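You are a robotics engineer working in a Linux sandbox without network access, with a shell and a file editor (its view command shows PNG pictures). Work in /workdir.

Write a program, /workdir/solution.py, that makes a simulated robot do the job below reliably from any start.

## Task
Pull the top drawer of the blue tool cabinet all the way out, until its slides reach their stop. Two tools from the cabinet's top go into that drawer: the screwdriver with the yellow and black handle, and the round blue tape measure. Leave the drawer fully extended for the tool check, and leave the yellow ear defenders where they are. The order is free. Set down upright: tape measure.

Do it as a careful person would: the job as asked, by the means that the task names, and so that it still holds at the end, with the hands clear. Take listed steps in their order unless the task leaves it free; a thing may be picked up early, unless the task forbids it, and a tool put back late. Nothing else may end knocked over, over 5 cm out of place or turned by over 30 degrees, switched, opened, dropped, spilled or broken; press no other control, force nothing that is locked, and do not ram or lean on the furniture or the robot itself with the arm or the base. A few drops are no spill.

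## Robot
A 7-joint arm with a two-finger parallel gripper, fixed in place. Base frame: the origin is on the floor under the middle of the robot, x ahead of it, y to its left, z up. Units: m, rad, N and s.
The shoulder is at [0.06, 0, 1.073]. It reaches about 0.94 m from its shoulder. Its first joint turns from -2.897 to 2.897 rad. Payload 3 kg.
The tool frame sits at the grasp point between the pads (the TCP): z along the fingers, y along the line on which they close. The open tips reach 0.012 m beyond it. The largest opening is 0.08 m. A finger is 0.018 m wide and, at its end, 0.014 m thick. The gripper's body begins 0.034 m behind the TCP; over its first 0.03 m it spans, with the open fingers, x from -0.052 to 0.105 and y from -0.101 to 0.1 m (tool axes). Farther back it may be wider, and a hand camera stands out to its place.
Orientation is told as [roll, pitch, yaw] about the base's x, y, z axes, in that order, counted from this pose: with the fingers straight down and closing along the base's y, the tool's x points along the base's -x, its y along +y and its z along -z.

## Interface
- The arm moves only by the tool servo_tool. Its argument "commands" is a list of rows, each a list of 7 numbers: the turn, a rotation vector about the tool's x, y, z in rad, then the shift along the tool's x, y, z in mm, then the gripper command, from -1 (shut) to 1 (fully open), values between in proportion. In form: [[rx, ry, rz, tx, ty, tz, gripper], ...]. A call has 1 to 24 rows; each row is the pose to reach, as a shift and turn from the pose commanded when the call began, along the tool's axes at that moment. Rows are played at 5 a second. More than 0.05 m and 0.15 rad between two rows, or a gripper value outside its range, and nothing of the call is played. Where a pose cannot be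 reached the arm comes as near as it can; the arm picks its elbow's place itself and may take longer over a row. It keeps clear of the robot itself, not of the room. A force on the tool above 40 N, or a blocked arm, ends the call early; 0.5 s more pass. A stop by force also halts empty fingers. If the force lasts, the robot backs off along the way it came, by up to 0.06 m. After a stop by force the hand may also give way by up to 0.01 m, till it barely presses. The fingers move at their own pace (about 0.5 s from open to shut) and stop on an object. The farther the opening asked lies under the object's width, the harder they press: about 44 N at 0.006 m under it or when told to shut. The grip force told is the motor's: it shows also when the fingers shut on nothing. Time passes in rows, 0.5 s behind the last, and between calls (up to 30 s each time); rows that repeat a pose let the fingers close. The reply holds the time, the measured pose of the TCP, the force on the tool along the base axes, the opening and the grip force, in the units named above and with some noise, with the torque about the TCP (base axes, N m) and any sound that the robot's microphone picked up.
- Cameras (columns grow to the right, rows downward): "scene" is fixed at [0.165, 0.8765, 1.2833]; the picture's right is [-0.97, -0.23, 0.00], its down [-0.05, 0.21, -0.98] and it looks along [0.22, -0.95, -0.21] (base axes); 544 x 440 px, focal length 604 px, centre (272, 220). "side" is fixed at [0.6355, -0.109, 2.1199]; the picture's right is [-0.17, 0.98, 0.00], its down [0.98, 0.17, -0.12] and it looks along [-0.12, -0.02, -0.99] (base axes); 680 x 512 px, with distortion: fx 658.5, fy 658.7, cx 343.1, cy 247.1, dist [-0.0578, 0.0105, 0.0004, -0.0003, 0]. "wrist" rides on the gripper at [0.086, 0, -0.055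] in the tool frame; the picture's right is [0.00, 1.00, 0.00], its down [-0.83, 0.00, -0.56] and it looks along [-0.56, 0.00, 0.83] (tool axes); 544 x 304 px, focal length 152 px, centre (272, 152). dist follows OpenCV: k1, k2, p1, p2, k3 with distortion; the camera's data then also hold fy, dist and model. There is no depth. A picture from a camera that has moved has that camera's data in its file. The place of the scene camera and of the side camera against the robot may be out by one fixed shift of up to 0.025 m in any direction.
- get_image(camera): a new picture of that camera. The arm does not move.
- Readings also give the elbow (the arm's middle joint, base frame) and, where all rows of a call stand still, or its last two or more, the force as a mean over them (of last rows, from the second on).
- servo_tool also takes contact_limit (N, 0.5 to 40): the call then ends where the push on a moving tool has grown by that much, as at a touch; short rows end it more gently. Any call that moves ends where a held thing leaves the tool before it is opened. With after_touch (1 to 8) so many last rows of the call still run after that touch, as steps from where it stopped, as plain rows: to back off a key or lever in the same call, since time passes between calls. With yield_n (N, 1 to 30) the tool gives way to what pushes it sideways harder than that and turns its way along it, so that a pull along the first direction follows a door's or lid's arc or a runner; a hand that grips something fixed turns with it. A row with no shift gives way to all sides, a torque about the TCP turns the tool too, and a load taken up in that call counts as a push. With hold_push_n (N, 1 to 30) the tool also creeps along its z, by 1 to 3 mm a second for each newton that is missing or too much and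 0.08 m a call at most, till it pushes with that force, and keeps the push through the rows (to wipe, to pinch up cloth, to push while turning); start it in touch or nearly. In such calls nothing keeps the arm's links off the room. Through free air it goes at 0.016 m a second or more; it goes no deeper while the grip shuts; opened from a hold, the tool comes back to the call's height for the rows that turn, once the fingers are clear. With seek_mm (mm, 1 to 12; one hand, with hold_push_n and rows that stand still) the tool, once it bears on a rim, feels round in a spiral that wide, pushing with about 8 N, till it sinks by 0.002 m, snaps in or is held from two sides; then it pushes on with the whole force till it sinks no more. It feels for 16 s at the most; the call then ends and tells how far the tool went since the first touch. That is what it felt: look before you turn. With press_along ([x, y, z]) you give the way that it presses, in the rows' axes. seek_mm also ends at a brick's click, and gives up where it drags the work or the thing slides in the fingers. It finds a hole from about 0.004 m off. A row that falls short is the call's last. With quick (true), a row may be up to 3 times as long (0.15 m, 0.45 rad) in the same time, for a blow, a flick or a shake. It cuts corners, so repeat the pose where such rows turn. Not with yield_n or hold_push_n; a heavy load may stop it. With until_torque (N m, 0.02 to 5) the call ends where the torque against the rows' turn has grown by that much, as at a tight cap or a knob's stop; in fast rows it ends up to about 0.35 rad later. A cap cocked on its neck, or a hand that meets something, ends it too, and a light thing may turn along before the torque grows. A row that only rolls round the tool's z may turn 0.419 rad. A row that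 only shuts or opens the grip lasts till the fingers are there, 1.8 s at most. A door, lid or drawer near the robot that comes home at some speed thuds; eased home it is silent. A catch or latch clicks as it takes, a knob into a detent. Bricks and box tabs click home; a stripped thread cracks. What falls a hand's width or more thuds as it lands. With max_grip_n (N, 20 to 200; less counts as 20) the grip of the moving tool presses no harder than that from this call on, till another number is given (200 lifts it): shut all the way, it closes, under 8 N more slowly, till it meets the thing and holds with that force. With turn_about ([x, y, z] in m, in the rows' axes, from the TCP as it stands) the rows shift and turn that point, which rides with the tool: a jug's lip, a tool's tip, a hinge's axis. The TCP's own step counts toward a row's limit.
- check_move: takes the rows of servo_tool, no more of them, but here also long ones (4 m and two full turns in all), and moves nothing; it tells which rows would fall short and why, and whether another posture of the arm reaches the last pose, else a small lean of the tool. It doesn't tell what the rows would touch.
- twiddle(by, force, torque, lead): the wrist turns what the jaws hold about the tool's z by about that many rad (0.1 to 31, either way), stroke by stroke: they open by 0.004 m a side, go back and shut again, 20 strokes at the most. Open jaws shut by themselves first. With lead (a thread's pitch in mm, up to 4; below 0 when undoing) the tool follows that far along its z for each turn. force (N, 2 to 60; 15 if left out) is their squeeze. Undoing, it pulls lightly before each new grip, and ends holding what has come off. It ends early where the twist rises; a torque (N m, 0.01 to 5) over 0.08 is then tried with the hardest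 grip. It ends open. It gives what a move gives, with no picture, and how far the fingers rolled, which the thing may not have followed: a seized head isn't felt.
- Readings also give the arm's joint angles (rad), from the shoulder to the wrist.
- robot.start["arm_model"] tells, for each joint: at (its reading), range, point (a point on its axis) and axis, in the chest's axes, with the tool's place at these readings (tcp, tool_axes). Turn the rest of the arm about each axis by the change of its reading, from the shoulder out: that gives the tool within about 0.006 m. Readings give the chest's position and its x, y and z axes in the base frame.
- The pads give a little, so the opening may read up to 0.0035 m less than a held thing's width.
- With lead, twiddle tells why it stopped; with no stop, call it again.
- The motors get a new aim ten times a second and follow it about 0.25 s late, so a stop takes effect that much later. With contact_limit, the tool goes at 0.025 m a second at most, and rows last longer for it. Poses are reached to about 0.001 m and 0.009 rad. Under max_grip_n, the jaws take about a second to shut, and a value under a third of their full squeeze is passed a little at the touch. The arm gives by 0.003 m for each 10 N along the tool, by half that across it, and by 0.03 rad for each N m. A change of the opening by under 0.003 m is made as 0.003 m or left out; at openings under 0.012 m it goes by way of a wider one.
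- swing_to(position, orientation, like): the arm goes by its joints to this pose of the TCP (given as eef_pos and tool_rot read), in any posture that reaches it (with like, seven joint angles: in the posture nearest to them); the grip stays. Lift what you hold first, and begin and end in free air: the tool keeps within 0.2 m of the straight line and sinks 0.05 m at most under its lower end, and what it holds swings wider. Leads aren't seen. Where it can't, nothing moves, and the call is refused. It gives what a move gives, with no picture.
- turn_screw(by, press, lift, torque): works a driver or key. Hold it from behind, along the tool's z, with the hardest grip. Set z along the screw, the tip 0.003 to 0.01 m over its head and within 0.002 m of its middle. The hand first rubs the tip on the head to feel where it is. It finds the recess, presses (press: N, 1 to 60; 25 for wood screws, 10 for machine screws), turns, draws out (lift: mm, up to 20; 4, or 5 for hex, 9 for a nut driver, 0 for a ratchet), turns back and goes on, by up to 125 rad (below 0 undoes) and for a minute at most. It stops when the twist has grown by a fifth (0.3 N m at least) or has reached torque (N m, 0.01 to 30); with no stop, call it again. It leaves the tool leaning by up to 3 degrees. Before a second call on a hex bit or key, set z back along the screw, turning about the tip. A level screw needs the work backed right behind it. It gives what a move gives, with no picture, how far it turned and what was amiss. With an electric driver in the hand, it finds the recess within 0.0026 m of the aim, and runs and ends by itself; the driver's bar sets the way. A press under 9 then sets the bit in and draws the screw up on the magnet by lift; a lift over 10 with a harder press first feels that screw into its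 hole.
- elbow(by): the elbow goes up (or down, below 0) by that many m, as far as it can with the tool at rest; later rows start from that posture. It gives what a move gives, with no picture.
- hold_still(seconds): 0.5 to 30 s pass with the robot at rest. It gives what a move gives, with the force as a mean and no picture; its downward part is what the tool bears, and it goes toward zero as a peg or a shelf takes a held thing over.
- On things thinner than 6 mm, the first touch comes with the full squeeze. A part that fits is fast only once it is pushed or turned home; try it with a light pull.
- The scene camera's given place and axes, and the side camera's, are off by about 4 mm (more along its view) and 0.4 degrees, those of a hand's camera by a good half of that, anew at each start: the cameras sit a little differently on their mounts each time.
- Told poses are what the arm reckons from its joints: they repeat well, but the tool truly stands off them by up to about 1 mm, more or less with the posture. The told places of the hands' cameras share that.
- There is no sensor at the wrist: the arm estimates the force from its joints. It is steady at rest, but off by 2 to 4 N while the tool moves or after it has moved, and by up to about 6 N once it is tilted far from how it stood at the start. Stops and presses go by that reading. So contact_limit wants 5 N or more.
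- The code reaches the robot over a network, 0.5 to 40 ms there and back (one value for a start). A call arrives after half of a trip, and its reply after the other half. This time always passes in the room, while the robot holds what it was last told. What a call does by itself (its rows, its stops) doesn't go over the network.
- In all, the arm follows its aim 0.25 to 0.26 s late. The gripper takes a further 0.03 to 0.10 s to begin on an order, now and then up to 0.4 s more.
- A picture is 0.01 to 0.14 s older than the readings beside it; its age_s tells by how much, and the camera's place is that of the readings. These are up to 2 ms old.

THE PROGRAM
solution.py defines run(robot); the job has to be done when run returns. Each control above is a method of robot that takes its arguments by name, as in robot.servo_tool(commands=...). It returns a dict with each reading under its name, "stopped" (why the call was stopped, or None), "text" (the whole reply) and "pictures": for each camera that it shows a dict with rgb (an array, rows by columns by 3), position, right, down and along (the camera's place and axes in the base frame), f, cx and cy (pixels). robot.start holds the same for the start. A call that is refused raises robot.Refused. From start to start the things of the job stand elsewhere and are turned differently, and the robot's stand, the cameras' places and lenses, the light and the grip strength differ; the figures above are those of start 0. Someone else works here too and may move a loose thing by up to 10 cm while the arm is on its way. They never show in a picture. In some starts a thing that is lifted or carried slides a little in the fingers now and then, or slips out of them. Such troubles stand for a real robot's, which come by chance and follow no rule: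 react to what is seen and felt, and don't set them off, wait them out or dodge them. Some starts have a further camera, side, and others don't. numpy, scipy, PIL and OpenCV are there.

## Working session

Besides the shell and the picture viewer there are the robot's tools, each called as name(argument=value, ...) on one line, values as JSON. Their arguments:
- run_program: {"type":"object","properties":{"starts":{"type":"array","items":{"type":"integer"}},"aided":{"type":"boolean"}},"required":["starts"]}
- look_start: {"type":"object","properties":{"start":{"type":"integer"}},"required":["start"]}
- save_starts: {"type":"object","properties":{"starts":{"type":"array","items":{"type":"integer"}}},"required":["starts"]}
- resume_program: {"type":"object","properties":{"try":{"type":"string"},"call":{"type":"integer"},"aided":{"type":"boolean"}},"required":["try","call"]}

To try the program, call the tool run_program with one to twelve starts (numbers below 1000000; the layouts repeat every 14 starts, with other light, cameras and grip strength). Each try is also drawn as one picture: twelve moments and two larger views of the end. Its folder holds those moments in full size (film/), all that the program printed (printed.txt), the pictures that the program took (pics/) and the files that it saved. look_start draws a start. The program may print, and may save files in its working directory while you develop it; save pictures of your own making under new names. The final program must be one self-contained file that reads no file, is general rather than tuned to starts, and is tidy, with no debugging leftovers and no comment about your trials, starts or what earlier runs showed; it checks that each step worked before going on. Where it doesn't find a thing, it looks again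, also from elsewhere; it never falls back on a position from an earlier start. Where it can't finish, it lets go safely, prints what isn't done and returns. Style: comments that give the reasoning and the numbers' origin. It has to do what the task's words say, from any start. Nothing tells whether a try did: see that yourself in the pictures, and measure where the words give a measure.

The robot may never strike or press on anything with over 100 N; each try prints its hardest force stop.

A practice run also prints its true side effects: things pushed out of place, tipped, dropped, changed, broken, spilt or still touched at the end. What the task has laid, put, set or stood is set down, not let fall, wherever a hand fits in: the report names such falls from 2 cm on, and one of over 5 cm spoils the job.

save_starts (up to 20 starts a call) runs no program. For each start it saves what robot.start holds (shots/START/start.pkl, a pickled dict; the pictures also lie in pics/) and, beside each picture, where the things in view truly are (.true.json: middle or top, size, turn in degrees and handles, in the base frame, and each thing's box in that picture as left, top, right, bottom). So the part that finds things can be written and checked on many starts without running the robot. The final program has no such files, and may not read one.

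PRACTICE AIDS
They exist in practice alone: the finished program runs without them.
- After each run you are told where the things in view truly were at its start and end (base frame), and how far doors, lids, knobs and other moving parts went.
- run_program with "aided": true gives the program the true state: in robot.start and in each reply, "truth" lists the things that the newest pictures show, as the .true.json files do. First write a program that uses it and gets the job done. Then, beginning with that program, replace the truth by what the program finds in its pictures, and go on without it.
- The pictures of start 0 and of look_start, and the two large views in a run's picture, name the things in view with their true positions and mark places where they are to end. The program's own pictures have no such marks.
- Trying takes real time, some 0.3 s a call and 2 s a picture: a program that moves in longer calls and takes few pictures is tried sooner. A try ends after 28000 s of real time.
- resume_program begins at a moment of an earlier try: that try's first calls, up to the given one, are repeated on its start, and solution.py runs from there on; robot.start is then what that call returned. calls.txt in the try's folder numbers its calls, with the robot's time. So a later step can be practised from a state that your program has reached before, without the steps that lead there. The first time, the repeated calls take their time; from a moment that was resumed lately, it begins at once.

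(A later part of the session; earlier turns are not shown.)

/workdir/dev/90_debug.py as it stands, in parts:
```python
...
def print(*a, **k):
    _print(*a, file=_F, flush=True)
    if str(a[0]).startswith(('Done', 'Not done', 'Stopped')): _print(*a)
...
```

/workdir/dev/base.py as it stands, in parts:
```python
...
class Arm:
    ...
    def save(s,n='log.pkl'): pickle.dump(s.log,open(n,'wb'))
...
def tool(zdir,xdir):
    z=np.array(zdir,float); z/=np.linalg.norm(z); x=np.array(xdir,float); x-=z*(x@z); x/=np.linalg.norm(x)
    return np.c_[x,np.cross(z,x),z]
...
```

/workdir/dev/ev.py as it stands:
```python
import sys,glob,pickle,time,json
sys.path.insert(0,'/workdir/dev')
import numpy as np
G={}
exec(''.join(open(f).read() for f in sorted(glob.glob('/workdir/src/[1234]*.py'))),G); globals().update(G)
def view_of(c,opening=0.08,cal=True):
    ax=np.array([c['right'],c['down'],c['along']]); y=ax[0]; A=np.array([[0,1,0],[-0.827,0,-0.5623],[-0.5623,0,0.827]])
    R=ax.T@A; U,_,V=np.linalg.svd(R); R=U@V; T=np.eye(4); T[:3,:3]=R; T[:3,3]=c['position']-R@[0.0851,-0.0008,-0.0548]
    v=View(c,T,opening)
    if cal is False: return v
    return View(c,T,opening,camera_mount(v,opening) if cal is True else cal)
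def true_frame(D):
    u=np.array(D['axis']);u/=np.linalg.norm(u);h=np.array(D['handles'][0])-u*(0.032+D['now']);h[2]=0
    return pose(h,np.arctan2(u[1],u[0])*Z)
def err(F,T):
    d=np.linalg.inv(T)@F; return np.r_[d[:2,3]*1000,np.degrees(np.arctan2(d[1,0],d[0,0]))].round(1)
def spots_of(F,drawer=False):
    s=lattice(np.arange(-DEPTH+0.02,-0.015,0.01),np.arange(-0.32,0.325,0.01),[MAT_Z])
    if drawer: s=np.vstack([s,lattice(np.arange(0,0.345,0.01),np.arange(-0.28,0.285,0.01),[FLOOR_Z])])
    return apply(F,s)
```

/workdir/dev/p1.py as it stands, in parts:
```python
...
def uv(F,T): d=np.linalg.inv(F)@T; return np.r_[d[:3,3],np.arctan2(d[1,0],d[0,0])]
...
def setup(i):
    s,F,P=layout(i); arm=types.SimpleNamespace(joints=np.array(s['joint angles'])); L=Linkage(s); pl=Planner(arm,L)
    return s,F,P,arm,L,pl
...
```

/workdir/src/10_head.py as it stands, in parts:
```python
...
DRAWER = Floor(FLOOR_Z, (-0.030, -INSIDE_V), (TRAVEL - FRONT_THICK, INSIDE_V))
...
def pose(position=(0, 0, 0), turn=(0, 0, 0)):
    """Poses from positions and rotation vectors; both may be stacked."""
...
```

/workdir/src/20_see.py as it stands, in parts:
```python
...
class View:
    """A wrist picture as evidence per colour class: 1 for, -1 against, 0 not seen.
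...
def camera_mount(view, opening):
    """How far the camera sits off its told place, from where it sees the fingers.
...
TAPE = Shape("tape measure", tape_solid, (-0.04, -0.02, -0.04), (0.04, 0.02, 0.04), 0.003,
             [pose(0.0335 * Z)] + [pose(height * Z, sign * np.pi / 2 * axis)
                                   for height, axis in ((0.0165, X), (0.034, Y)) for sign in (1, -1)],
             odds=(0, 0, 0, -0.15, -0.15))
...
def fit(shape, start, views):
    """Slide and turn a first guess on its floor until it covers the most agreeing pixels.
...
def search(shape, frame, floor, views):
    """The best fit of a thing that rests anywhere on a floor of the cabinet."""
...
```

run_program(starts=[2026,2027,2028,2029,2030,2031,2032,2033,2034,2035,2036,2037])

```text
start 2026: the program ran to its end; ended at 246 s after 124 calls; force stops 0; side effects: none; picture: runs/031_start2026/film.png
truly, at the start (base frame, m): top tool cabinet drawer middle [0.671, 0.35, 0.872], slid to 0.0 (shut 0.0, open 0.375); flat screwdriver middle [0.697, 0.315, 0.975], turned 15.0 degrees; tape measure middle [0.871, 0.214, 0.993], turned 126.0 degrees
truly, at the end (base frame, m): top tool cabinet drawer middle [0.296, 0.35, 0.872], slid to 0.375 (shut 0.0, open 0.375); flat screwdriver middle [0.39, 0.443, 0.867], turned -15.0 degrees; top tool cabinet drawer inside top [0.386, 0.35, 0.852], turned -90.0 degrees; tape measure middle [0.467, 0.502, 0.886], turned 180.0 degrees; ear defenders middle [0.724, 0.5, 1.001], turned 20.0 degrees
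truly, parts that move: top tool cabinet drawer slides from 0 (shut) to 375 (open) mm: 0 at the start, 0 to 375 on the way, 375 at the end; second tool cabinet drawer slides from 0 (shut) to 375 (open) mm: 0 at the start, 0 to 0 on the way, 0 at the end; third tool cabinet drawer slides from 0 (shut) to 375 (open) mm: 0 at the start, 0 to 0 on the way, 0 at the end; fourth tool cabinet drawer slides from 0 (shut) to 375 (open) mm: 0 at the start, 0 to 0 on the way, 0 at the end
Done: the drawer is out at its stop, with the screwdriver and the upright tape measure in it.

start 2027: the program ran to its end; ended at 208 s after 112 calls; force stops 0; side effects: none; picture: runs/031_start2027/film.png
truly, at the start (base frame, m): top tool cabinet drawer middle [0.722, 0.126, 0.872], slid to 0.0 (shut 0.0, open 0.375); flat screwdriver middle [0.671, 0.142, 0.975], turned -148.0 degrees; tape measure middle [0.745, -0.183, 0.993], turned 93.0 degrees
truly, at the end (base frame, m): top tool cabinet drawer middle [0.457, 0.392, 0.872], slid to 0.375 (shut 0.0, open 0.375); flat screwdriver middle [0.601, 0.411, 0.867], turned -76.0 degrees; top tool cabinet drawer inside top [0.52, 0.328, 0.852], turned -135.0 degrees; tape measure middle [0.341, 0.141, 0.886], turned -150.0 degrees; ear defenders middle [0.924, 0.136, 1.001], turned -25.0 degrees
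truly, parts that move: top tool cabinet drawer slides from 0 (shut) to 375 (open) mm: 0 at the start, 0 to 375 on the way, 375 at the end; second tool cabinet drawer slides from 0 (shut) to 375 (open) mm: 0 at the start, 0 to 0 on the way, 0 at the end; third tool cabinet drawer slides from 0 (shut) to 375 (open) mm: 0 at the start, 0 to 0 on the way, 0 at the end; fourth tool cabinet drawer slides from 0 (shut) to 375 (open) mm: 0 at the start, 0 to 0 on the way, 0 at the end
Done: the drawer is out at its stop, with the screwdriver and the upright tape measure in it.

start 2028: the program ran to its end; ended at 270 s after 131 calls; force stops 0; side effects: none; picture: runs/031_start2028/film.png
truly, at the start (base frame, m): top tool cabinet drawer middle [0.35, -0.621, 0.872], slid to 0.0 (shut 0.0, open 0.375); flat screwdriver middle [0.182, -0.661, 0.975], turned 65.0 degrees; tape measure middle [0.197, -0.837, 0.993], turned 4.0 degrees
truly, at the end (base frame, m): top tool cabinet drawer middle [0.35, -0.246, 0.872], slid to 0.375 (shut 0.0, open 0.375); flat screwdriver middle [0.458, -0.269, 0.867], turned 135.0 degrees; top tool cabinet drawer inside top [0.35, -0.336, 0.852], turned 180.0 degrees; tape measure middle [0.53, -0.447, 0.886], turned 1.0 degrees; cross screwdriver middle [0.25, -0.396, 0.867], turned 0.0 degrees; cross screwdriver middle [0.25, -0.326, 0.867], turned 0.0 degrees; cross screwdriver middle [0.25, -0.256, 0.867], turned 0.0 degrees; second tool cabinet drawer middle [0.35, -0.621, 0.779], slid to 0.0 (shut 0.0, open 0.375); ear defenders middle [0.5, -0.859, 1.001], turned -70.0 degrees
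truly, parts that move: top tool cabinet drawer slides from 0 (shut) to 375 (open) mm: 0 at the start, 0 to 375 on the way, 375 at the end; second tool cabinet drawer slides from 0 (shut) to 375 (open) mm: 0 at the start, 0 to 0 on the way, 0 at the end; third tool cabinet drawer slides from 0 (shut) to 375 (open) mm: 0 at the start, 0 to 0 on the way, 0 at the end; fourth tool cabinet drawer slides from 0 (shut) to 375 (open) mm: 0 at the start, 0 to 0 on the way, 0 at the end
Done: the drawer is out at its stop, with the screwdriver and the upright tape measure in it.

start 2029: the program ran to its end; ended at 291 s after 155 calls; force stops 0; side effects: none; picture: runs/031_start2029/film.png
truly, at the start (base frame, m): top tool cabinet drawer middle [0.621, 0.35, 0.872], slid to 0.0 (shut 0.0, open 0.375); flat screwdriver middle [0.75, 0.169, 0.975], turned 174.0 degrees; tape measure middle [0.591, 0.346, 0.993], turned 39.0 degrees
truly, at the end (base frame, m): top tool cabinet drawer middle [0.28, 0.35, 0.872], slid to 0.3417 (shut 0.0, open 0.375); flat screwdriver middle [0.322, 0.441, 0.859], turned -151.0 degrees; top tool cabinet drawer inside top [0.369, 0.35, 0.852], turned -90.0 degrees; tape measure middle [0.436, 0.573, 0.886], turned 0.0 degrees; ear defenders middle [0.868, 0.5, 1.001], turned 20.0 degrees
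truly, parts that move: top tool cabinet drawer slides from 0 (shut) to 375 (open) mm: 0 at the start, 0 to 342 on the way, 341.7 at the end; second tool cabinet drawer slides from 0 (shut) to 375 (open) mm: 0 at the start, 0 to 0 on the way, 0 at the end; third tool cabinet drawer slides from 0 (shut) to 375 (open) mm: 0 at the start, 0 to 0 on the way, 0 at the end; fourth tool cabinet drawer slides from 0 (shut) to 375 (open) mm: 0 at the start, 0 to 0 on the way, 0 at the end
Setback: the drawer sticks before its stop; looking again.
Setback: the screwdriver is not between the jaws; looking again.
Not done: something bars the drawer's way 0.031 m before its slides' stop.

start 2030: the program ran to its end; ended at 213 s after 113 calls; force stops 0; side effects: none; picture: runs/031_start2030/film.png
truly, at the start (base frame, m): top tool cabinet drawer middle [0.722, -0.227, 0.872], slid to 0.0 (shut 0.0, open 0.375); flat screwdriver middle [0.785, -0.404, 0.975], turned -29.0 degrees; tape measure middle [0.645, -0.444, 0.993], turned 46.0 degrees
truly, at the end (base frame, m): top tool cabinet drawer middle [0.457, 0.038, 0.872], slid to 0.3749 (shut 0.0, open 0.375); flat screwdriver middle [0.651, 0.101, 0.867], turned -44.0 degrees; top tool cabinet drawer inside top [0.52, -0.025, 0.852], turned -135.0 degrees; tape measure middle [0.567, -0.027, 0.886], turned 15.0 degrees; ear defenders middle [0.946, -0.239, 1.001], turned -25.0 degrees; cross screwdriver middle [0.492, -0.139, 0.867], turned 45.0 degrees
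truly, parts that move: top tool cabinet drawer slides from 0 (shut) to 375 (open) mm: 0 at the start, 0 to 375 on the way, 374.9 at the end; second tool cabinet drawer slides from 0 (shut) to 375 (open) mm: 0 at the start, 0 to 0 on the way, 0 at the end; third tool cabinet drawer slides from 0 (shut) to 375 (open) mm: 0 at the start, 0 to 0 on the way, 0 at the end; fourth tool cabinet drawer slides from 0 (shut) to 375 (open) mm: 0 at the start, 0 to 0 on the way, 0 at the end
Done: the drawer is out at its stop, with the screwdriver and the upright tape measure in it.

start 2031: the program ran to its end; ended at 272 s after 146 calls; force stops 0; side effects: none; picture: runs/031_start2031/film.png
truly, at the start (base frame, m): top tool cabinet drawer middle [0.671, 0.4, 0.872], slid to 0.0 (shut 0.0, open 0.375); flat screwdriver middle [0.73, 0.146, 0.975], turned 46.0 degrees; tape measure middle [0.803, 0.297, 0.993], turned 4.0 degrees
truly, at the end (base frame, m): top tool cabinet drawer middle [0.296, 0.4, 0.872], slid to 0.375 (shut 0.0, open 0.375); flat screwdriver middle [0.376, 0.551, 0.867], turned 0.0 degrees; top tool cabinet drawer inside top [0.386, 0.4, 0.852], turned -90.0 degrees; tape measure middle [0.482, 0.43, 0.886], turned -1.0 degrees; ear defenders middle [0.714, 0.55, 1.001], turned 20.0 degrees
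truly, parts that move: top tool cabinet drawer slides from 0 (shut) to 375 (open) mm: 0 at the start, 0 to 375 on the way, 375 at the end; second tool cabinet drawer slides from 0 (shut) to 375 (open) mm: 0 at the start, 0 to 0 on the way, 0 at the end; third tool cabinet drawer slides from 0 (shut) to 375 (open) mm: 0 at the start, 0 to 0 on the way, 0 at the end; fourth tool cabinet drawer slides from 0 (shut) to 375 (open) mm: 0 at the start, 0 to 0 on the way, 0 at the end
Setback: the screwdriver is no longer where it was; looking again.
Done: the drawer is out at its stop, with the screwdriver and the upright tape measure in it.

start 2032: the program ran to its end; ended at 776 s after 380 calls; force stops 0; side effects: tape measure was dropped, not set down; picture: runs/031_start2032/film.png
truly, at the start (base frame, m): top tool cabinet drawer middle [0.722, -0.227, 0.872], slid to 0.0 (shut 0.0, open 0.375); flat screwdriver middle [0.704, -0.467, 0.975], turned 61.0 degrees; tape measure middle [0.678, -0.179, 0.993], turned -28.0 degrees
truly, at the end (base frame, m): top tool cabinet drawer middle [0.457, 0.038, 0.872], slid to 0.375 (shut 0.0, open 0.375); flat screwdriver middle [0.755, -0.517, 0.975], turned 61.0 degrees; top tool cabinet drawer inside top [0.52, -0.025, 0.852], turned -135.0 degrees; tape measure middle [0.667, -0.027, 0.886], turned -28.0 degrees; ear defenders middle [0.929, -0.16, 1.001], turned -25.0 degrees; cross screwdriver middle [0.492, -0.139, 0.867], turned 45.0 degrees
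truly, parts that move: top tool cabinet drawer slides from 0 (shut) to 375 (open) mm: 0 at the start, 0 to 375 on the way, 375 at the end; second tool cabinet drawer slides from 0 (shut) to 375 (open) mm: 0 at the start, 0 to 0 on the way, 0 at the end; third tool cabinet drawer slides from 0 (shut) to 375 (open) mm: 0 at the start, 0 to 0 on the way, 0 at the end; fourth tool cabinet drawer slides from 0 (shut) to 375 (open) mm: 0 at the start, 0 to 0 on the way, 0 at the end
Setback: the arm did not get where it was sent (stopped in row 13: the held thing left the tool; the commanded pose is now the measured one); looking again.
Setback: the arm has no way to get there; looking again.
Setback: the arm has no way to get there; looking again.
Setback: the screwdriver is not between the jaws; looking again.
Setback: the arm has no way to get there; looking again.
Setback: the arm has no way to get there; looking again.
Setback: the tape measure does not stay in one place; looking again.
Setback: the arm has no way to get there; looking again.
Setback: the arm has no way to get there; looking again.
Setback: the arm has no way to get there; looking again.
Setback: the arm has no way to get there; looking again.
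Setback: the arm has no way to get there; looking again.
Setback: the arm has no way to get there; looking again.
Setback: the arm has no way to get there; looking again.
Setback: the arm has no way to get there; looking again.
Setback: the arm has no way to get there; looking again.
Setback: the arm has no way to get there; looking again.
Setback: the arm has no way to get there; looking again.
Setback: the arm has no way to get there; looking again.
Setback: the arm has no way to get there; looking again.
Setback: the arm has no way to get there; looking again.
Setback: the arm has no way to get there; looking again.
Not done: the screwdriver is not in the drawer.

start 2033: the program ran to its end; ended at 324 s after 167 calls; force stops 0; side effects: none; picture: runs/031_start2033/film.png
truly, at the start (base frame, m): top tool cabinet drawer middle [0.722, 0.268, 0.872], slid to 0.0 (shut 0.0, open 0.375); flat screwdriver middle [0.822, 0.023, 0.975], turned -133.0 degrees; tape measure middle [0.624, 0.169, 0.993], turned -129.0 degrees
truly, at the end (base frame, m): top tool cabinet drawer middle [0.457, 0.533, 0.872], slid to 0.375 (shut 0.0, open 0.375); flat screwdriver middle [0.596, 0.529, 0.867], turned -76.0 degrees; top tool cabinet drawer inside top [0.52, 0.47, 0.852], turned -135.0 degrees; tape measure middle [0.387, 0.543, 0.886], turned -45.0 degrees; ear defenders middle [1.0, 0.202, 1.001], turned -25.0 degrees
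truly, parts that move: top tool cabinet drawer slides from 0 (shut) to 375 (open) mm: 0 at the start, 0 to 375 on the way, 375 at the end; second tool cabinet drawer slides from 0 (shut) to 375 (open) mm: 0 at the start, 0 to 0 on the way, 0 at the end; third tool cabinet drawer slides from 0 (shut) to 375 (open) mm: 0 at the start, 0 to 0 on the way, 0 at the end; fourth tool cabinet drawer slides from 0 (shut) to 375 (open) mm: 0 at the start, 0 to 0 on the way, 0 at the end
Setback: the arm did not get where it was sent (stopped in row 8: the held thing left the tool; the commanded pose is now the measured one); looking again.
Setback: the arm did not get where it was sent (stopped in row 4: the held thing left the tool; the commanded pose is now the measured one); looking again.
Done: the drawer is out at its stop, with the screwdriver and the upright tape measure in it.

start 2034: the program ran to its end; ended at 271 s after 139 calls; force stops 0; side effects: none; picture: runs/031_start2034/film.png
truly, at the start (base frame, m): top tool cabinet drawer middle [0.621, 0.4, 0.872], slid to 0.0 (shut 0.0, open 0.375); flat screwdriver middle [0.581, 0.249, 0.975], turned 119.0 degrees; tape measure middle [0.809, 0.195, 0.993], turned 147.0 degrees
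truly, at the end (base frame, m): top tool cabinet drawer middle [0.246, 0.4, 0.872], slid to 0.375 (shut 0.0, open 0.375); flat screwdriver middle [0.338, 0.522, 0.867], turned 14.0 degrees; top tool cabinet drawer inside top [0.336, 0.4, 0.852], turned -90.0 degrees; tape measure middle [0.432, 0.463, 0.886], turned 180.0 degrees; ear defenders middle [0.788, 0.55, 1.001], turned 20.0 degrees
truly, parts that move: top tool cabinet drawer slides from 0 (shut) to 375 (open) mm: 0 at the start, 0 to 375 on the way, 375 at the end; second tool cabinet drawer slides from 0 (shut) to 375 (open) mm: 0 at the start, 0 to 0 on the way, 0 at the end; third tool cabinet drawer slides from 0 (shut) to 375 (open) mm: 0 at the start, 0 to 0 on the way, 0 at the end; fourth tool cabinet drawer slides from 0 (shut) to 375 (open) mm: 0 at the start, 0 to 0 on the way, 0 at the end
Setback: the arm did not get where it was sent (stopped in row 3: the held thing left the tool; the commanded pose is now the measured one); looking again.
Done: the drawer is out at its stop, with the screwdriver and the upright tape measure in it.

start 2035: the program ran to its end; ended at 265 s after 137 calls; force stops 0; side effects: none; picture: runs/031_start2035/film.png
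truly, at the start (base frame, m): top tool cabinet drawer middle [0.671, 0.3, 0.872], slid to 0.0 (shut 0.0, open 0.375); flat screwdriver middle [0.777, 0.054, 0.975], turned 27.0 degrees; tape measure middle [0.605, 0.228, 0.993], turned -72.0 degrees
truly, at the end (base frame, m): top tool cabinet drawer middle [0.296, 0.3, 0.872], slid to 0.375 (shut 0.0, open 0.375); flat screwdriver middle [0.421, 0.448, 0.867], turned 91.0 degrees; top tool cabinet drawer inside top [0.386, 0.3, 0.852], turned -90.0 degrees; tape measure middle [0.271, 0.48, 0.886], turned -15.0 degrees; cross screwdriver middle [0.446, 0.2, 0.867], turned 90.0 degrees
truly, parts that move: top tool cabinet drawer slides from 0 (shut) to 375 (open) mm: 0 at the start, 0 to 375 on the way, 375 at the end; second tool cabinet drawer slides from 0 (shut) to 375 (open) mm: 0 at the start, 0 to 0 on the way, 0 at the end; third tool cabinet drawer slides from 0 (shut) to 375 (open) mm: 0 at the start, 0 to 0 on the way, 0 at the end; fourth tool cabinet drawer slides from 0 (shut) to 375 (open) mm: 0 at the start, 0 to 0 on the way, 0 at the end
Setback: the screwdriver is no longer where it was; looking again.
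Done: the drawer is out at its stop, with the screwdriver and the upright tape measure in it.

start 2036: the program ran to its end; ended at 351 s after 188 calls; force stops 0; side effects: none; picture: runs/031_start2036/film.png
truly, at the start (base frame, m): top tool cabinet drawer middle [0.521, 0.5, 0.872], slid to 0.0 (shut 0.0, open 0.375); flat screwdriver middle [0.641, 0.431, 0.975], turned 24.0 degrees; tape measure middle [0.502, 0.575, 0.993], turned -142.0 degrees
truly, at the end (base frame, m): top tool cabinet drawer middle [0.146, 0.5, 0.872], slid to 0.375 (shut 0.0, open 0.375); flat screwdriver middle [0.165, 0.676, 0.867], turned 47.0 degrees; top tool cabinet drawer inside top [0.236, 0.5, 0.852], turned -90.0 degrees; tape measure middle [0.345, 0.533, 0.886], turned -180.0 degrees; ear defenders middle [0.729, 0.65, 1.001], turned 20.0 degrees
truly, parts that move: top tool cabinet drawer slides from 0 (shut) to 375 (open) mm: 0 at the start, 0 to 375 on the way, 375 at the end; second tool cabinet drawer slides from 0 (shut) to 375 (open) mm: 0 at the start, 0 to 0 on the way, 0 at the end; third tool cabinet drawer slides from 0 (shut) to 375 (open) mm: 0 at the start, 0 to 0 on the way, 0 at the end; fourth tool cabinet drawer slides from 0 (shut) to 375 (open) mm: 0 at the start, 0 to 0 on the way, 0 at the end
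Setback: the arm did not get where it was sent (stopped in row 7: the held thing left the tool; the commanded pose is now the measured one); looking again.
Setback: the screwdriver is not between the jaws; looking again.
Setback: the arm did not get where it was sent (stopped in row 3: the held thing left the tool; the commanded pose is now the measured one); looking again.
Setback: the arm did not get where it was sent (stopped in row 3: the held thing left the tool; the commanded pose is now the measured one); looking again.
Done: the drawer is out at its stop, with the screwdriver and the upright tape measure in it.

start 2037: the program ran to its end; ended at 336 s after 166 calls; force stops 0; side effects: none; picture: runs/031_start2037/film.png
truly, at the start (base frame, m): top tool cabinet drawer middle [0.671, 0.35, 0.872], slid to 0.0 (shut 0.0, open 0.375); flat screwdriver middle [0.85, 0.174, 0.975], turned -2.0 degrees; tape measure middle [0.699, 0.269, 0.993], turned 101.0 degrees
truly, at the end (base frame, m): top tool cabinet drawer middle [0.296, 0.35, 0.872], slid to 0.375 (shut 0.0, open 0.375); flat screwdriver middle [0.351, 0.501, 0.867], turned 30.0 degrees; top tool cabinet drawer inside top [0.386, 0.35, 0.852], turned -90.0 degrees; tape measure middle [0.467, 0.47, 0.886], turned 0.0 degrees; ear defenders middle [0.801, 0.5, 1.001], turned 20.0 degrees
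truly, parts that move: top tool cabinet drawer slides from 0 (shut) to 375 (open) mm: 0 at the start, 0 to 375 on the way, 375 at the end; second tool cabinet drawer slides from 0 (shut) to 375 (open) mm: 0 at the start, 0 to 0 on the way, 0 at the end; third tool cabinet drawer slides from 0 (shut) to 375 (open) mm: 0 at the start, 0 to 0 on the way, 0 at the end; fourth tool cabinet drawer slides from 0 (shut) to 375 (open) mm: 0 at the start, 0 to 0 on the way, 0 at the end
Setback: the arm did not get where it was sent (stopped in row 13: the held thing left the tool; the commanded pose is now the measured one); looking again.
Done: the drawer is out at its stop, with the screwdriver and the upright tape measure in it.
```

View /workdir/runs/031_start2032/film.png

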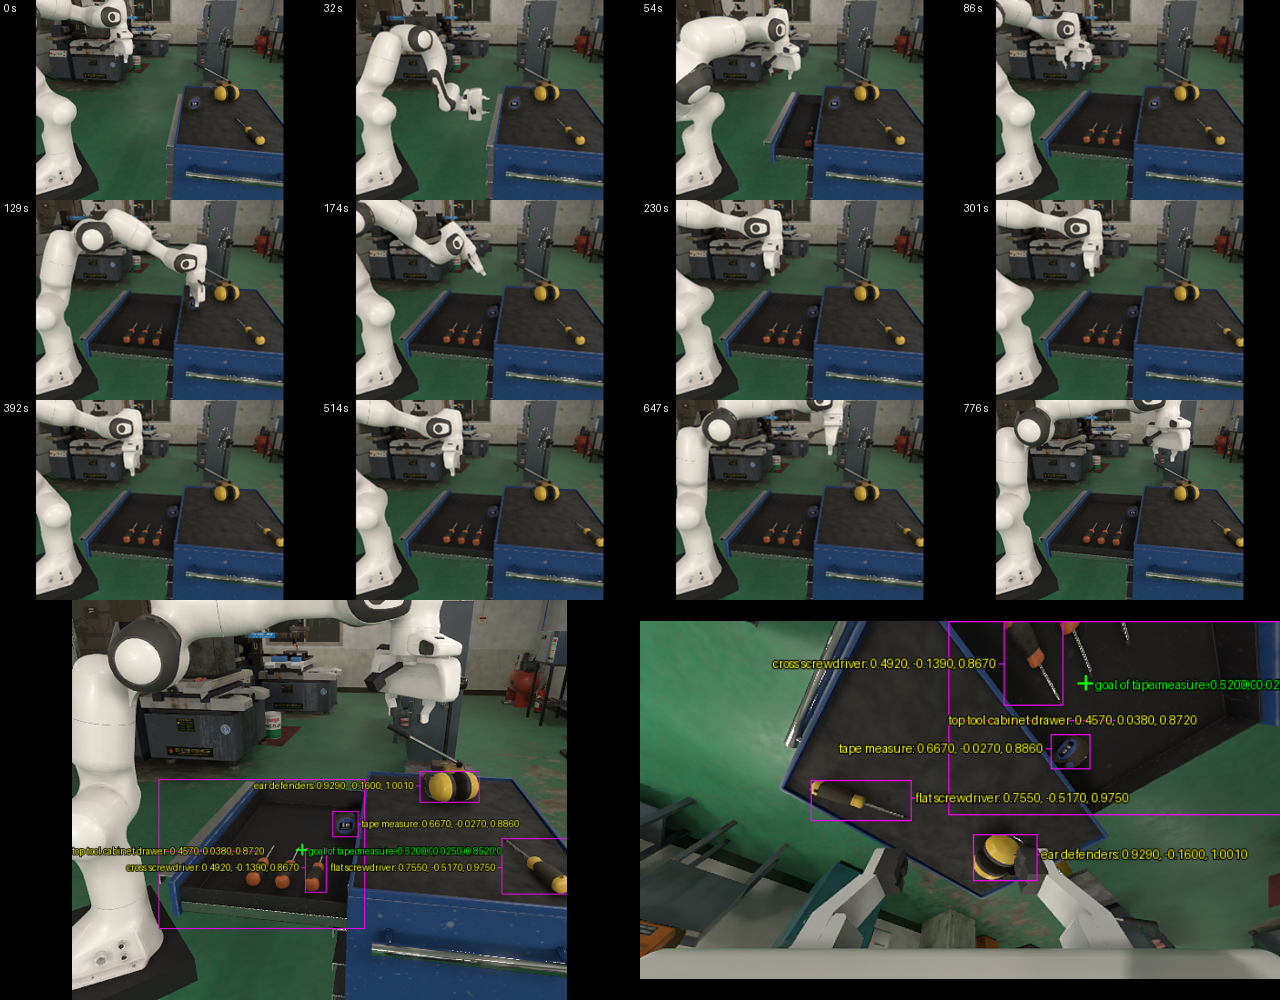

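```bash
cd /workdir && ls runs/031_start2032 && ls runs/031_start2032/pics | head -80 | tr '\n' ' '; echo; sed -n 52,215p runs/031_start2032/calls.txt | awk '{printf "%s:%s:%s ", $1,$2,substr($4,1,5)}'; echo; ls dev; cmp solution.py final_v2.py && echo same
```

```text
calls.txt
film
film.png
pics
printed.txt
solution.py
000_scene.json 000_scene.png 000_side.json 000_side.png 000_wrist.json 000_wrist.png 003_wrist.json 003_wrist.png 007_wrist.json 007_wrist.png 011_wrist.json 011_wrist.png 014_wrist.json 014_wrist.png 033_wrist.json 033_wrist.png 037_wrist.json 037_wrist.png 057_wrist.json 057_wrist.png 061_wrist.json 061_wrist.png 065_wrist.json 065_wrist.png 068_wrist.json 068_wrist.png 075_wrist.json 075_wrist.png 090_wrist.json 090_wrist.png 093_wrist.json 093_wrist.png 097_wrist.json 097_wrist.png 100_wrist.json 100_wrist.png 107_wrist.json 107_wrist.png 112_wrist.json 112_wrist.png 115_wrist.json 115_wrist.png 118_wrist.json 118_wrist.png 122_wrist.json 122_wrist.png 129_wrist.json 129_wrist.png 134_wrist.json 134_wrist.png 137_wrist.json 137_wrist.png 140_wrist.json 140_wrist.png 143_wrist.json 143_wrist.png 150_wrist.json 150_wrist.png 161_wrist.json 161_wrist.png 164_wrist.json 164_wrist.png 168_wrist.json 168_wrist.png 171_wrist.json 171_wrist.png 175_wrist.json 175_wrist.png 178_wrist.json 178_wrist.png 181_wrist.json 181_wrist.png 184_wrist.json 184_wrist.png 188_wrist.json 188_wrist.png 191_wrist.json 191_wrist.png 194_wrist.json 194_wrist.png 
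52:100.1:hold_ 53:100.1:get_i 54:120.0:swing 55:120.1:check 56:121.2:servo 57:122.3:servo 58:123.3:hold_ 59:123.4:get_i 60:124.5:servo 61:129.1:servo 62:130.2:servo 63:131.3:servo 64:134.3:servo 65:135.2:servo 66:136.9:servo 67:138.2:servo 68:139.3:servo 69:144.2:swing 70:145.2:hold_ 71:145.3:get_i 72:147.6:swing 73:148.6:hold_ 74:148.7:get_i 75:151.7:swing 76:152.7:hold_ 77:152.8:get_i 78:155.0:swing 79:156.0:hold_ 80:156.0:get_i 81:173.8:swing 82:173.8:check 83:174.9:servo 84:177.9:servo 85:178.9:hold_ 86:178.9:get_i 87:182.5:servo 88:187.5:swing 89:188.5:hold_ 90:188.6:get_i 91:191.1:swing 92:192.1:hold_ 93:192.1:get_i 94:195.1:swing 95:196.1:hold_ 96:196.1:get_i 97:198.3:swing 98:199.4:hold_ 99:199.4:get_i 100:216.8:swing 101:216.8:check 102:217.7:servo 103:220.7:servo 104:221.7:hold_ 105:221.7:get_i 106:225.4:servo 107:230.5:swing 108:231.5:hold_ 109:231.5:get_i 110:234.1:swing 111:235.1:hold_ 112:235.2:get_i 113:237.9:swing 114:238.9:hold_ 115:239.0:get_i 116:241.2:swing 117:242.2:hold_ 118:242.2:get_i 119:255.7:swing 120:255.7:check 121:256.7:servo 122:258.2:servo 123:259.2:hold_ 124:259.2:get_i 125:260.3:servo 126:264.8:servo 127:265.9:servo 128:267.1:servo 129:268.8:servo 130:270.1:servo 131:272.0:servo 132:275.9:swing 133:276.9:hold_ 134:276.9:get_i 135:279.5:swing 136:280.5:hold_ 137:280.5:get_i 138:283.4:swing 139:284.4:hold_ 140:284.4:get_i 141:286.7:swing 142:287.7:hold_ 143:287.7:get_i 144:301.1:swing 145:302.1:hold_ 146:302.1:get_i 147:304.6:swing 148:305.6:hold_ 149:305.7:get_i 150:308.5:swing 151:309.5:hold_ 152:309.5:get_i 153:311.7:swing 154:312.8:hold_ 155:312.8:get_i 156:325.0:swing 157:326.0:hold_ 158:326.0:get_i 159:328.6:swing 160:329.6:hold_ 161:329.6:get_i 162:332.4:swing 163:333.4:hold_ 164:333.4:get_i 165:335.8:swing 166:336.8:hold_ 167:336.8:get_i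 168:349.8:swing 169:349.8:check 170:350.9:servo 171:353.9:servo 172:354.9:hold_ 173:354.9:get_i 174:359.8:servo 175:364.5:swing 176:364.5:check 177:365.4:servo 178:368.2:servo 179:369.2:hold_ 180:369.2:get_i 181:374.2:servo 182:378.6:swing 183:378.6:check 184:379.6:servo 185:382.5:servo 186:383.5:hold_ 187:383.5:get_i 188:387.3:servo 189:392.0:swing 190:393.0:hold_ 191:393.1:get_i 192:395.5:swing 193:396.5:hold_ 194:396.5:get_i 195:399.4:swing 196:400.4:hold_ 197:400.4:get_i 198:402.6:swing 199:403.6:hold_ 200:403.6:get_i 201:415.0:swing 202:416.0:hold_ 203:416.0:get_i 204:418.5:swing 205:419.5:hold_ 206:419.5:get_i 207:422.3:swing 208:423.4:hold_ 209:423.4:get_i 210:425.6:swing 211:426.6:hold_ 212:426.6:get_i 213:439.0:swing 214:440.0:hold_ 215:440.0:get_i 
90_debug.py
91_lay.py
92_block.py
E.npy
base.py
c1.py
e1.py
e2.py
e3.py
e4.py
e5.py
e6.py
e7.py
e8.py
ev.py
ev.sh
h1.py
h2.py
kin_test.py
log.sh
mont.py
p1.py
p2.py
p3.py
p4.py
src_v4
t1.py
t2.py
t3.py
t4.py
t5.py
t6.py
t7.py
t8.py
tri.py
same
```

```bash
cd /workdir && for f in dev/base.py dev/p3.py dev/p4.py dev/91_lay.py dev/92_block.py; do echo "#### $f"; cat $f | cut -c1-260; done; cat runs/031_start2032/pics/097_wrist.json; nproc
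```

```text
#### dev/base.py
import numpy as np, pickle, cv2
from scipy.spatial.transform import Rotation as Rot
R0=np.diag([-1.,1,-1])
def rot_of(s): return Rot.from_euler('xyz',s['tool_rot']).as_matrix()@R0
def rpy_of(R): return Rot.from_matrix(R@R0).as_euler('xyz')
def Rz(a): return Rot.from_rotvec([0,0,a]).as_matrix()
class Arm:
    def __init__(s,robot):
        s.r=robot; s.s=robot.start; s.sync(); s.g=1.0; s.log=[]
    def sync(s):
        s.p=np.array(s.s['eef_pos']); s.R=rot_of(s.s)
    def rows(s,p,R,g,step=0.04,rs=0.13):
        d=s.R.T@(np.array(p)-s.p); w=Rot.from_matrix(s.R.T@R).as_rotvec()
        n=max(1,int(np.ceil(max(np.linalg.norm(d)/step,np.linalg.norm(w)/rs))))
        return [[*(w*k/n),*(d*1000*k/n),g] for k in range(1,n+1)]
    def move(s,p=None,R=None,g=None,step=0.04,rs=0.13,**kw):
        p=s.p if p is None else np.array(p,float); R=s.R if R is None else R; s.g=s.g if g is None else g
        while True:
            rows=s.rows(p,R,s.g,step,rs); part=[[float(x) for x in r] for r in rows[:24]]
            s.s=s.r.servo_tool(commands=part,**kw)
            l=np.array(part[-1]); s.p=s.p+s.R@l[3:6]/1000; s.R=s.R@Rot.from_rotvec(l[:3]).as_matrix()
            err=np.linalg.norm(s.p-s.s['eef_pos'])
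            if err>0.004 and not s.s['stopped']: print('move',np.round(s.p,4),'got',s.s['eef_pos'],'F',s.s['force'],'q',s.s['joint angles'],'stop',s.s['stopped'])
            if s.s['stopped'] or err>0.01:
                s.sync(); return False
            if len(rows)<=24: return True
    def pic(s,cam='wrist',tag=''):
        r=s.r.get_image(camera=cam); p=r['pictures'][cam]; s.log.append((tag,cam,p,{k:v for k,v in r.items() if k not in('pictures',cam)}))
        return p
    def save(s,n='log.pkl'): pickle.dump(s.log,open(n,'wb'))
def truth(s):
    t=s['truth']
    return {x['name']:x for x in (t if isinstance(t,list) else t['things'])}
def tool(zdir,xdir):
    z=np.array(zdir,float); z/=np.linalg.norm(z); x=np.array(xdir,float); x-=z*(x@z); x/=np.linalg.norm(x)
    return np.c_[x,np.cross(z,x),z]
Z=np.array([0,0,1.]); S=np.array([0.06,0,1.073])
def chain(a,poses):
    return [[*map(float,Rot.from_matrix(a.R.T@R).as_rotvec()),*map(float,a.R.T@(p-a.p)*1000),1.0] for p,R in poses]
def look(a,t,h,sw,tag,lean=0.45):
    r=t-S; r[2]=0; r/=np.linalg.norm(r); d=Rz(sw)@r
    p=t-d*(h*lean-0.086)+Z*(h-0.055); rel=p-S; dz=rel[2]+0.207; rel[2]=0; n=np.linalg.norm(rel)
    m=np.clip(n,0.3,np.sqrt(0.69**2-dz**2)+0.088); p=p+rel/n*(m-n)
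    a.move(p,tool(-Z,-d),1); a.pic(tag=tag)
#### dev/p3.py
from p1 import *
# fallen tape: random poses on the top (near its start and on the way) and in the drawer
where=sys.argv[1]; n=int(sys.argv[2]); rng=np.random.default_rng(1); ok=tot=0
for i in map(int,sys.argv[3:]):
    s,F,P,arm,L,pl=setup(i)
    pts=lambda ex=None:[apply(p,sh.fine.points) for sh,p in P.items() if sh is not ex]
    S=Scene(F,TRAVEL,np.vstack(pts(TAPE)+[contents(F)]))
    c=apply(F,np.array([[-0.23,0,MAT_Z]]))[0]; b=np.arctan2(*(L.shoulder-c)[1::-1]); arm.joints=pl.viewpoints(S,c,0.33,b+0.6)[0][0]
    t0=uv(F,P[TAPE])[:2]; g0=np.array([0.17,-0.18])
    k=0
    while k<n:
        p=t0+(g0-t0)*rng.random()+rng.normal(0,0.035,2)
        if (p[0]<0)!=(where=='top'): continue
        T=F@pose((*p,MAT_Z if p[0]<0 else FLOOR_Z),rng.random()*7*Z)@TAPE.rests[rng.integers(1,3)]
        q=apply(T,TAPE.coarse.points)
        if S.distance(q).min()<0.002 or len(set(S.floor(q)))>1: continue
        k+=1; tot+=1; line='%d %s:'%(i,uv(F,T)); t1=time.time()
        for stage in range(4):
            tr=pl.transfers(S,TAPE,T)
            if not tr: line+=' NONE'; break
            pp=tr[0]; g=pp.path[2]; T=pp.path[-1]@pp.held
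            line+=' | %s n%d c%.0f t%.0f/%.0f -> %s up%.0f'%(gname(pp.grip)[3:],len(tr),pp.cost,np.degrees(np.arccos(-g[2,2]-1e-9)),np.degrees(np.arccos(-pp.path[-1][2,2]-1e-9)),uv(F,T)[:2],abs(T[2,2]))
            if T[2,2]>0.9: ok+=1; break
        print(line,'%.0fs'%(time.time()-t1),flush=True)
print(ok,tot)
#### dev/p4.py
from p1 import *
for i in map(int,sys.argv[1:]):
    s,F,P,arm,L,pl=setup(i)
    pts=lambda ex=None:[apply(p,sh.fine.points) for sh,p in P.items() if sh is not ex]
    B=Scene(F,TRAVEL,np.vstack(pts())); A=Scene(F,0,np.vstack(pts()))
    x,y,_=F[:3,3]-L.shoulder
    print('==',i,'robot at',apply(np.linalg.inv(F),L.shoulder[None])[0].round(3).tolist(),'bearing %.2f limit %.2f'%(np.arctan2(y,x),pl.turn_limit(B)))
    c=apply(F,np.array([[0.16,0,FLOOR_Z]]))[0]; b=np.arctan2(*(L.shoulder-c)[1::-1])
    for hold,e0 in ((BY_LIP,0),(BY_FRONT,0.18),(BY_FRONT,0.36)):
        SS=[Scene(F,e,np.vstack(pts())) for e in np.linspace(e0,hold.goal,4)]
        arm.joints=pl.viewpoints(SS[0],c,0.35,b+0.6)[0][0]
        try:
            t2=time.time(); pu=pl.pulls(SS,hold); t3=time.time(); q=pu[0].joints[None]; p=pu[0].path; cs=[]
            for k in range(len(p)-1):
                q,cc=pl.rehearse(SS[0] if k<2 else SS[-1],q,p[k][None],p[k+1][None],None); cs.append(cc[0])
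                if k==4: qe=q[0]
            print(' pull',len(pu),round(t3-t2,1),uv(F,pu[0].path[2])[:3],'tilt %.2f'%np.arccos(-p[2][2,2]-1e-9),pu[0].joints,qe,'%.1f'%max(cs))
        except Setback as e: print(' pull',e)
    for turn in (-0.6,0.6,-1.5,1.5):
        for fl in (TOP,DRAWER):
            c=apply(F,spots_on(fl,0.01)).mean(0); b=np.arctan2(*(L.shoulder-c)[1::-1])
            try: vp=pl.viewpoints(B,c,0.35,b+turn); d=vp[0].path[0]; cam=apply(d,np.array([[0.085,0,-0.055]]))[0]-c; print('   view %.1f->%.1f (%.2f) q1 %.2f;'%(turn,(np.arctan2(cam[1],cam[0])-b+np.pi)%(2*np.pi)-np.pi,np.hypot(*cam[:2])/0.35,vp[0].joints[0]),e
            except Setback: print('   NOVIEW',end='')
    print()
    arm.joints=vp[0][0]
    for sh in (TAPE,SCREWDRIVER):
        t0=time.time(); S=Scene(F,TRAVEL,np.vstack(pts(sh)+[contents(F)]))
        tr=pl.transfers(S,sh,P[sh])
        print(' ',sh.name,uv(F,P[sh]),len(tr),round(time.time()-t0,1))
        if tr:
            p=tr[0]; print('    ',show(F,p,P[sh])); P[sh]=p.path[-1]@p.held
#### dev/91_lay.py

# ---- development: lay the tape measure on a face first
_tr0, _goals0, _LAID = Planner.transfers, Planner.goals, []
def _tr1(self, scene, shape, thing):
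    if shape is not TAPE or thing[2, 2] < 0.5 or _LAID and _LAID[-1] == 'seen':
        if shape is TAPE: _LAID.append('seen')
        return _tr0(self, scene, shape, thing)
    _LAID.append('asked')
    rng = np.random.default_rng(int(abs(thing[0, 3] + _J[0].mount.sum()) * 1e6))
    for _ in range(12):
        floor, rest, yaw = [TOP, DRAWER][rng.integers(2)], TAPE.rests[rng.integers(1, 3)], rng.random() * 6.28
        def goals(s, sc, sh, fl, rs):
            p, c = _goals0(s, sc, sh, fl, rs); k = (p[:, 0, 0] * np.cos(yaw) + p[:, 1, 0] * np.sin(yaw) > 0.9) & (c < 12)
            if not k.any(): raise NoWay('x')
            return p[k], 0 * c[k]
        Planner.goals = goals
        try: return self._transfers(scene, TAPE, thing, BY_ENDS, floor, rest)
        except NoWay: pass
        finally: Planner.goals = _goals0
    return []
Planner.transfers = _tr1
#### dev/92_block.py

def run(robot):
    job = Job(robot); arm = job.arm
    job.find_cabinet(); job.survey(0.0)
    try: job.pull_drawer()
    except Setback as e: print('SB', e)
    job.rise()
    out = job.frame[:3, 0]
    for q1 in (1.35, 0.9, 0.5, 0.1, -0.3, 2.0):
        best = None
        for v in (0.0, -0.1):
            for sgn in (1, -1):
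                T = job.frame @ tool_pose((job.extension + 0.008, v, 0.922), -Z, sgn * Y)
                H = shifted(T, 0.22 * Z)
                for q3 in (-1.5, -0.7, 0.7, 1.5):
                  for q2 in (-0.5, 0.5):
                    q = np.array([[q1, q2, q3, 2.2, 0, 1.2, 0]])
                    for _ in range(40):
                        q = job.linkage.step(q, T[None], free=np.arange(7)[:, None] > 0); q = np.clip(q, job.linkage.low + 0.05, job.linkage.high - 0.05)
                    if gap(job.linkage.forward(q)[0][0], T) > 0.002: continue
                    c = job.planner.strain(Scene(pose(10 * X), 0), q)[0]
                    if best is None or c < best[0]: best = (c, q, T)
        if best is None: print('no posture', q1); continue
        c, q, T = best; H = shifted(T, 0.12 * Z)
        for s in np.linspace(0, 1, 12):
            q = job.linkage.step(q, between(T, H, s)[None])
        print('TRY q1', q1, 'cost', c, best[1], q)
        try:
            arm.set_jaws(0.08)
            arm.swing(H, q[0]); arm.move(shifted(T, 0.04 * Z)); print('left', arm.feel(T)); arm.set_jaws(0); x0 = arm.tool
            arm.feel(shifted(arm.tool, 0.05 * out), limit=12, expected=0.05)
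            d = (arm.tool[:3, 3] - x0[:3, 3]) @ out; job.extension += d
            print('RESULT q', arm.joints, 'moved %.4f' % d, 'ext', job.extension, arm.tool[:3, 3], arm.opening)
            arm.set_jaws(0.08); arm.move(shifted(arm.tool, 0.12 * Z))
            r = robot.get_image(camera='side'); print([t.get('now') for t in (r['truth']['things'] if isinstance(r['truth'], dict) else r['truth']) if 'now' in t])
        except Setback as e: print('SB', e)
        if job.extension > 0.368: break
{"position": [0.5941, -0.0991, 1.3103], "right": [0.7053, 0.7091, 0.0012], "down": [0.5852, -0.583, 0.5636], "along": [0.4004, -0.3968, -0.826], "f": 151.7, "cx": 272.0, "cy": 152.0, "age_s": 0.044}2
```

```bash
cd /workdir && cat dev/p1.py | cut -c1-300; sed -n 1,200p runs/031_start2032/calls.txt | grep -c get_image; ls runs/031_start2032/pics/*wrist.png | tr '\n' ' ' | sed 's#runs/031_start2032/pics/##g; s#_wrist.png##g'; echo; grep get_image runs/031_start2032/calls.txt | awk '{printf "%s ", $1}'
```

```text
from ev import *
import types
np.set_printoptions(precision=2,suppress=True,linewidth=200)
def layout(i):
    th={}
    for k in (i,i+14,i+28):
        for f in glob.glob(f'/workdir/shots/{k}/pics/*.true.json'):
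            for t in json.load(open(f))['things']: th.setdefault(t['name'],t)
    s=pickle.load(open(f'/workdir/shots/{i}/start.pkl','rb')); F=true_frame(th['top tool cabinet drawer']); P={}
    t=th['tape measure']; P[TAPE]=pose(t['centre'],np.radians(t['yaw'])*Z)
    t=th['flat screwdriver']; P[SCREWDRIVER]=pose(t['handles'][0],np.radians(t['yaw'])*Z)
    if 'ear defenders' in th: t=th['ear defenders']; P[DEFENDERS]=pose(t['centre'],np.radians(t['yaw'])*Z)@pose((0,-0.05,0))
    return s,F,P
def contents(F): return apply(F,np.vstack([lattice(u+np.arange(-0.016,0.017,0.004),np.arange(-0.005,0.205,0.004),[FLOOR_Z+0.033]) for u in (0.094,0.164,0.234)]))
def uv(F,T): d=np.linalg.inv(F)@T; return np.r_[d[:3,3],np.arctan2(d[1,0],d[0,0])]
def gname(g): return [k for k in ('BY_FACES','BY_ENDS','BY_FOOT','BY_HANDLE') if G[k] is g][0]
def show(F,p,P):
    g=p.path[2]; goal=p.path[-1]@p.held
    return '%s cost %.1f tilt %.0f/%.0f at %s lift %.2f goal %s up %.0f q %s'%(gname(p.grip),p.cost,np.degrees(np.arccos(-g[2,2])),np.degrees(np.arccos(-p.path[-1][2,2]-1e-9)),(np.linalg.inv(P)@g)[:3,3]*1000,p.path[3][2,3]-g[2,3],uv(F,goal),goal[2,2],p.joints)
def setup(i):
    s,F,P=layout(i); arm=types.SimpleNamespace(joints=np.array(s['joint angles'])); L=Linkage(s); pl=Planner(arm,L)
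    return s,F,P,arm,L,pl
if __name__=='__main__':
  for i in map(int,sys.argv[1:]):
    s,F,P,arm,L,pl=setup(i)
    pts=lambda ex=None:[apply(p,sh.fine.points) for sh,p in P.items() if sh is not ex]
    t0=time.time(); SS=[Scene(F,e,np.vstack(pts())) for e in np.linspace(0,TRAVEL,4)]; A,B=SS[0],SS[-1]; t1=time.time()
    print('==',i,'robot at',apply(np.linalg.inv(F),L.shoulder[None])[0],round(t1-t0,1))
    c=apply(F,np.array([[-0.23,0,MAT_Z]]))[0]; b=np.arctan2(*(L.shoulder-c)[1::-1]); vp=pl.viewpoints(A,c,0.33,b+0.6); t2=time.time(); arm.joints=vp[0][0]
    try:
        pu=pl.pulls(SS); t3=time.time(); print(' pull',len(pu),round(t3-t2,1),uv(F,pu[0].path[2]),pu[0].joints)
    except Setback as e: print(' pull',e)
    arm.joints=pl.viewpoints(B,c,0.33,b+0.6)[0][0]
    for sh in (TAPE,SCREWDRIVER):
        t0=time.time(); S=Scene(F,TRAVEL,np.vstack(pts(sh)+[contents(F)]))
        tr=pl.transfers(S,sh,P[sh])
        print(' ',sh.name,uv(F,P[sh]),len(tr),round(time.time()-t0,1))
        if tr:
            p=tr[0]; print('    ',show(F,p,P[sh])); P[sh]=p.path[-1]@p.held
45
000 003 007 011 014 033 037 057 061 065 068 075 090 093 097 100 107 112 115 118 122 129 134 137 140 143 150 161 164 168 171 175 178 181 184 188 191 194 197 204 212 219 224 227 230 233 237 240 243 246 250 253 256 259 263 266 269 272 276 279 282 285 289 292 295 298 301 305 308 311 314 317 321 324 327 330 333 336 340 343 346 349 352 355 359 362 365 368 371 374 378 381 384 387 390 393 396 400 403 406 409 412 416 419 422 425 
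3 6 9 12 26 29 44 47 50 53 59 71 74 77 80 86 90 93 96 99 105 109 112 115 118 124 134 137 140 143 146 149 152 155 158 161 164 167 173 180 187 191 194 197 200 203 206 209 212 215 218 221 224 227 230 233 236 239 242 245 248 251 254 257 260 263 266 269 272 275 278 281 284 287 290 293 296 299 302 305 308 311 314 317 320 323 326 329 332 335 338 341 344 347 350 353 356 359 362 365 368 371 374 377 380 
```

```bash
cd /workdir && head -30 dev/ev.py | cut -c1-200; cat > dev/r1.py <<'EOF'
from p1 import *
from PIL import Image
D='/workdir/runs/031_start2032/pics/'
def load(n,opening,mount=(0,0,0)):
    p=json.load(open(D+'%03d_wrist.json'%n)); p['rgb']=np.array(Image.open(D+'%03d_wrist.png'%n).convert('RGB'))
    A=np.array([p['right'],p['down'],p['along']]).T
    Lc=np.array([[0,1,0],[-0.83,0,-0.56],[-0.56,0,0.83]]).T
    R=Rotation.from_matrix(A@np.linalg.inv(Lc)).as_matrix(); T=pose(np.array(p['position'])-R@[0.086,0,-0.055]); T[:3,:3]=R
    return View(p,T,opening,np.array(mount))
if __name__=='__main__':
    s,F,P,arm,L,pl=setup(2)
    m=camera_mount(load(0,0.08),0.08); print('mount',m*1000)
    true=pose((0.667,-0.027,0.8855),np.radians(-28)*Z); print('true',uv(F,true)*[1000,1000,1000,57.3])
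    for pair,close in (((90,93),107),((112,115),129),((191,194),204),(None,212),(None,219)):
        if pair:
            f=search(TAPE,F,DRAWER,[load(n,0.08,m) for n in pair]); print(pair,uv(F,f.pose)*[1000,1000,1000,57.3],f.match,f.pose[2,2])
        v=load(close,0.062,m); f=fit(TAPE,f.pose,[v]); print('   close',close,uv(F,f.pose)*[1000,1000,1000,57.3],f.match,'tilt',np.degrees(np.arccos(-v.tool[2,2])))
    ims=[cv2.resize(np.array(Image.open(D+'%03d_wrist.png'%n).convert('RGB')),None,fx=1.2,fy=1.2) for n in (90,93,107,129,204,212)]
    Image.fromarray(np.vstack([np.hstack(ims[i:i+2]) for i in (0,2,4)])).save('/workdir/dev/m2032.png')
EOF
cd dev && python r1.py
```

```text
import sys,glob,pickle,time,json
sys.path.insert(0,'/workdir/dev')
import numpy as np
G={}
exec(''.join(open(f).read() for f in sorted(glob.glob('/workdir/src/[1234]*.py'))),G); globals().update(G)
def view_of(c,opening=0.08,cal=True):
    ax=np.array([c['right'],c['down'],c['along']]); y=ax[0]; A=np.array([[0,1,0],[-0.827,0,-0.5623],[-0.5623,0,0.827]])
    R=ax.T@A; U,_,V=np.linalg.svd(R); R=U@V; T=np.eye(4); T[:3,:3]=R; T[:3,3]=c['position']-R@[0.0851,-0.0008,-0.0548]
    v=View(c,T,opening)
    if cal is False: return v
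    return View(c,T,opening,camera_mount(v,opening) if cal is True else cal)
def true_frame(D):
    u=np.array(D['axis']);u/=np.linalg.norm(u);h=np.array(D['handles'][0])-u*(0.032+D['now']);h[2]=0
    return pose(h,np.arctan2(u[1],u[0])*Z)
def err(F,T):
    d=np.linalg.inv(T)@F; return np.r_[d[:2,3]*1000,np.degrees(np.arctan2(d[1,0],d[0,0]))].round(1)
def spots_of(F,drawer=False):
    s=lattice(np.arange(-DEPTH+0.02,-0.015,0.01),np.arange(-0.32,0.325,0.01),[MAT_Z])
    if drawer: s=np.vstack([s,lattice(np.arange(0,0.345,0.01),np.arange(-0.28,0.285,0.01),[FLOOR_Z])])
    return apply(F,s)
mount [-1.4  2.6  2. ]
true [  48.97 -101.82  885.5  -163.01]
(90, 93) [  50.08 -100.08  885.5  -161.99] 0.5581814727698305 1.0
   close 107 [  50.97 -102.29  885.5  -157.96] 0.7724799492489258 tilt 37.8463083449793
(112, 115) [  50.52  -99.2   885.5  -160.65] 0.5757408954647008 1.0
   close 129 [  50.97 -101.85  885.5  -160.2 ] 0.7798117659478736 tilt 37.988822720349916
(191, 194) [  49.86  -98.98  885.5  -162.44] 0.5078855352729303 1.0
   close 204 [  50.75 -102.07  885.5  -160.2 ] 0.782629314223595 tilt 37.94832184270462
   close 212 [  49.64  -98.76  885.5  -163.78] 0.7152256582082595 tilt 30.88309291087429
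   close 219 [  50.97 -101.85  885.5  -159.3 ] 0.777009789439121 tilt 37.824581071756874
```

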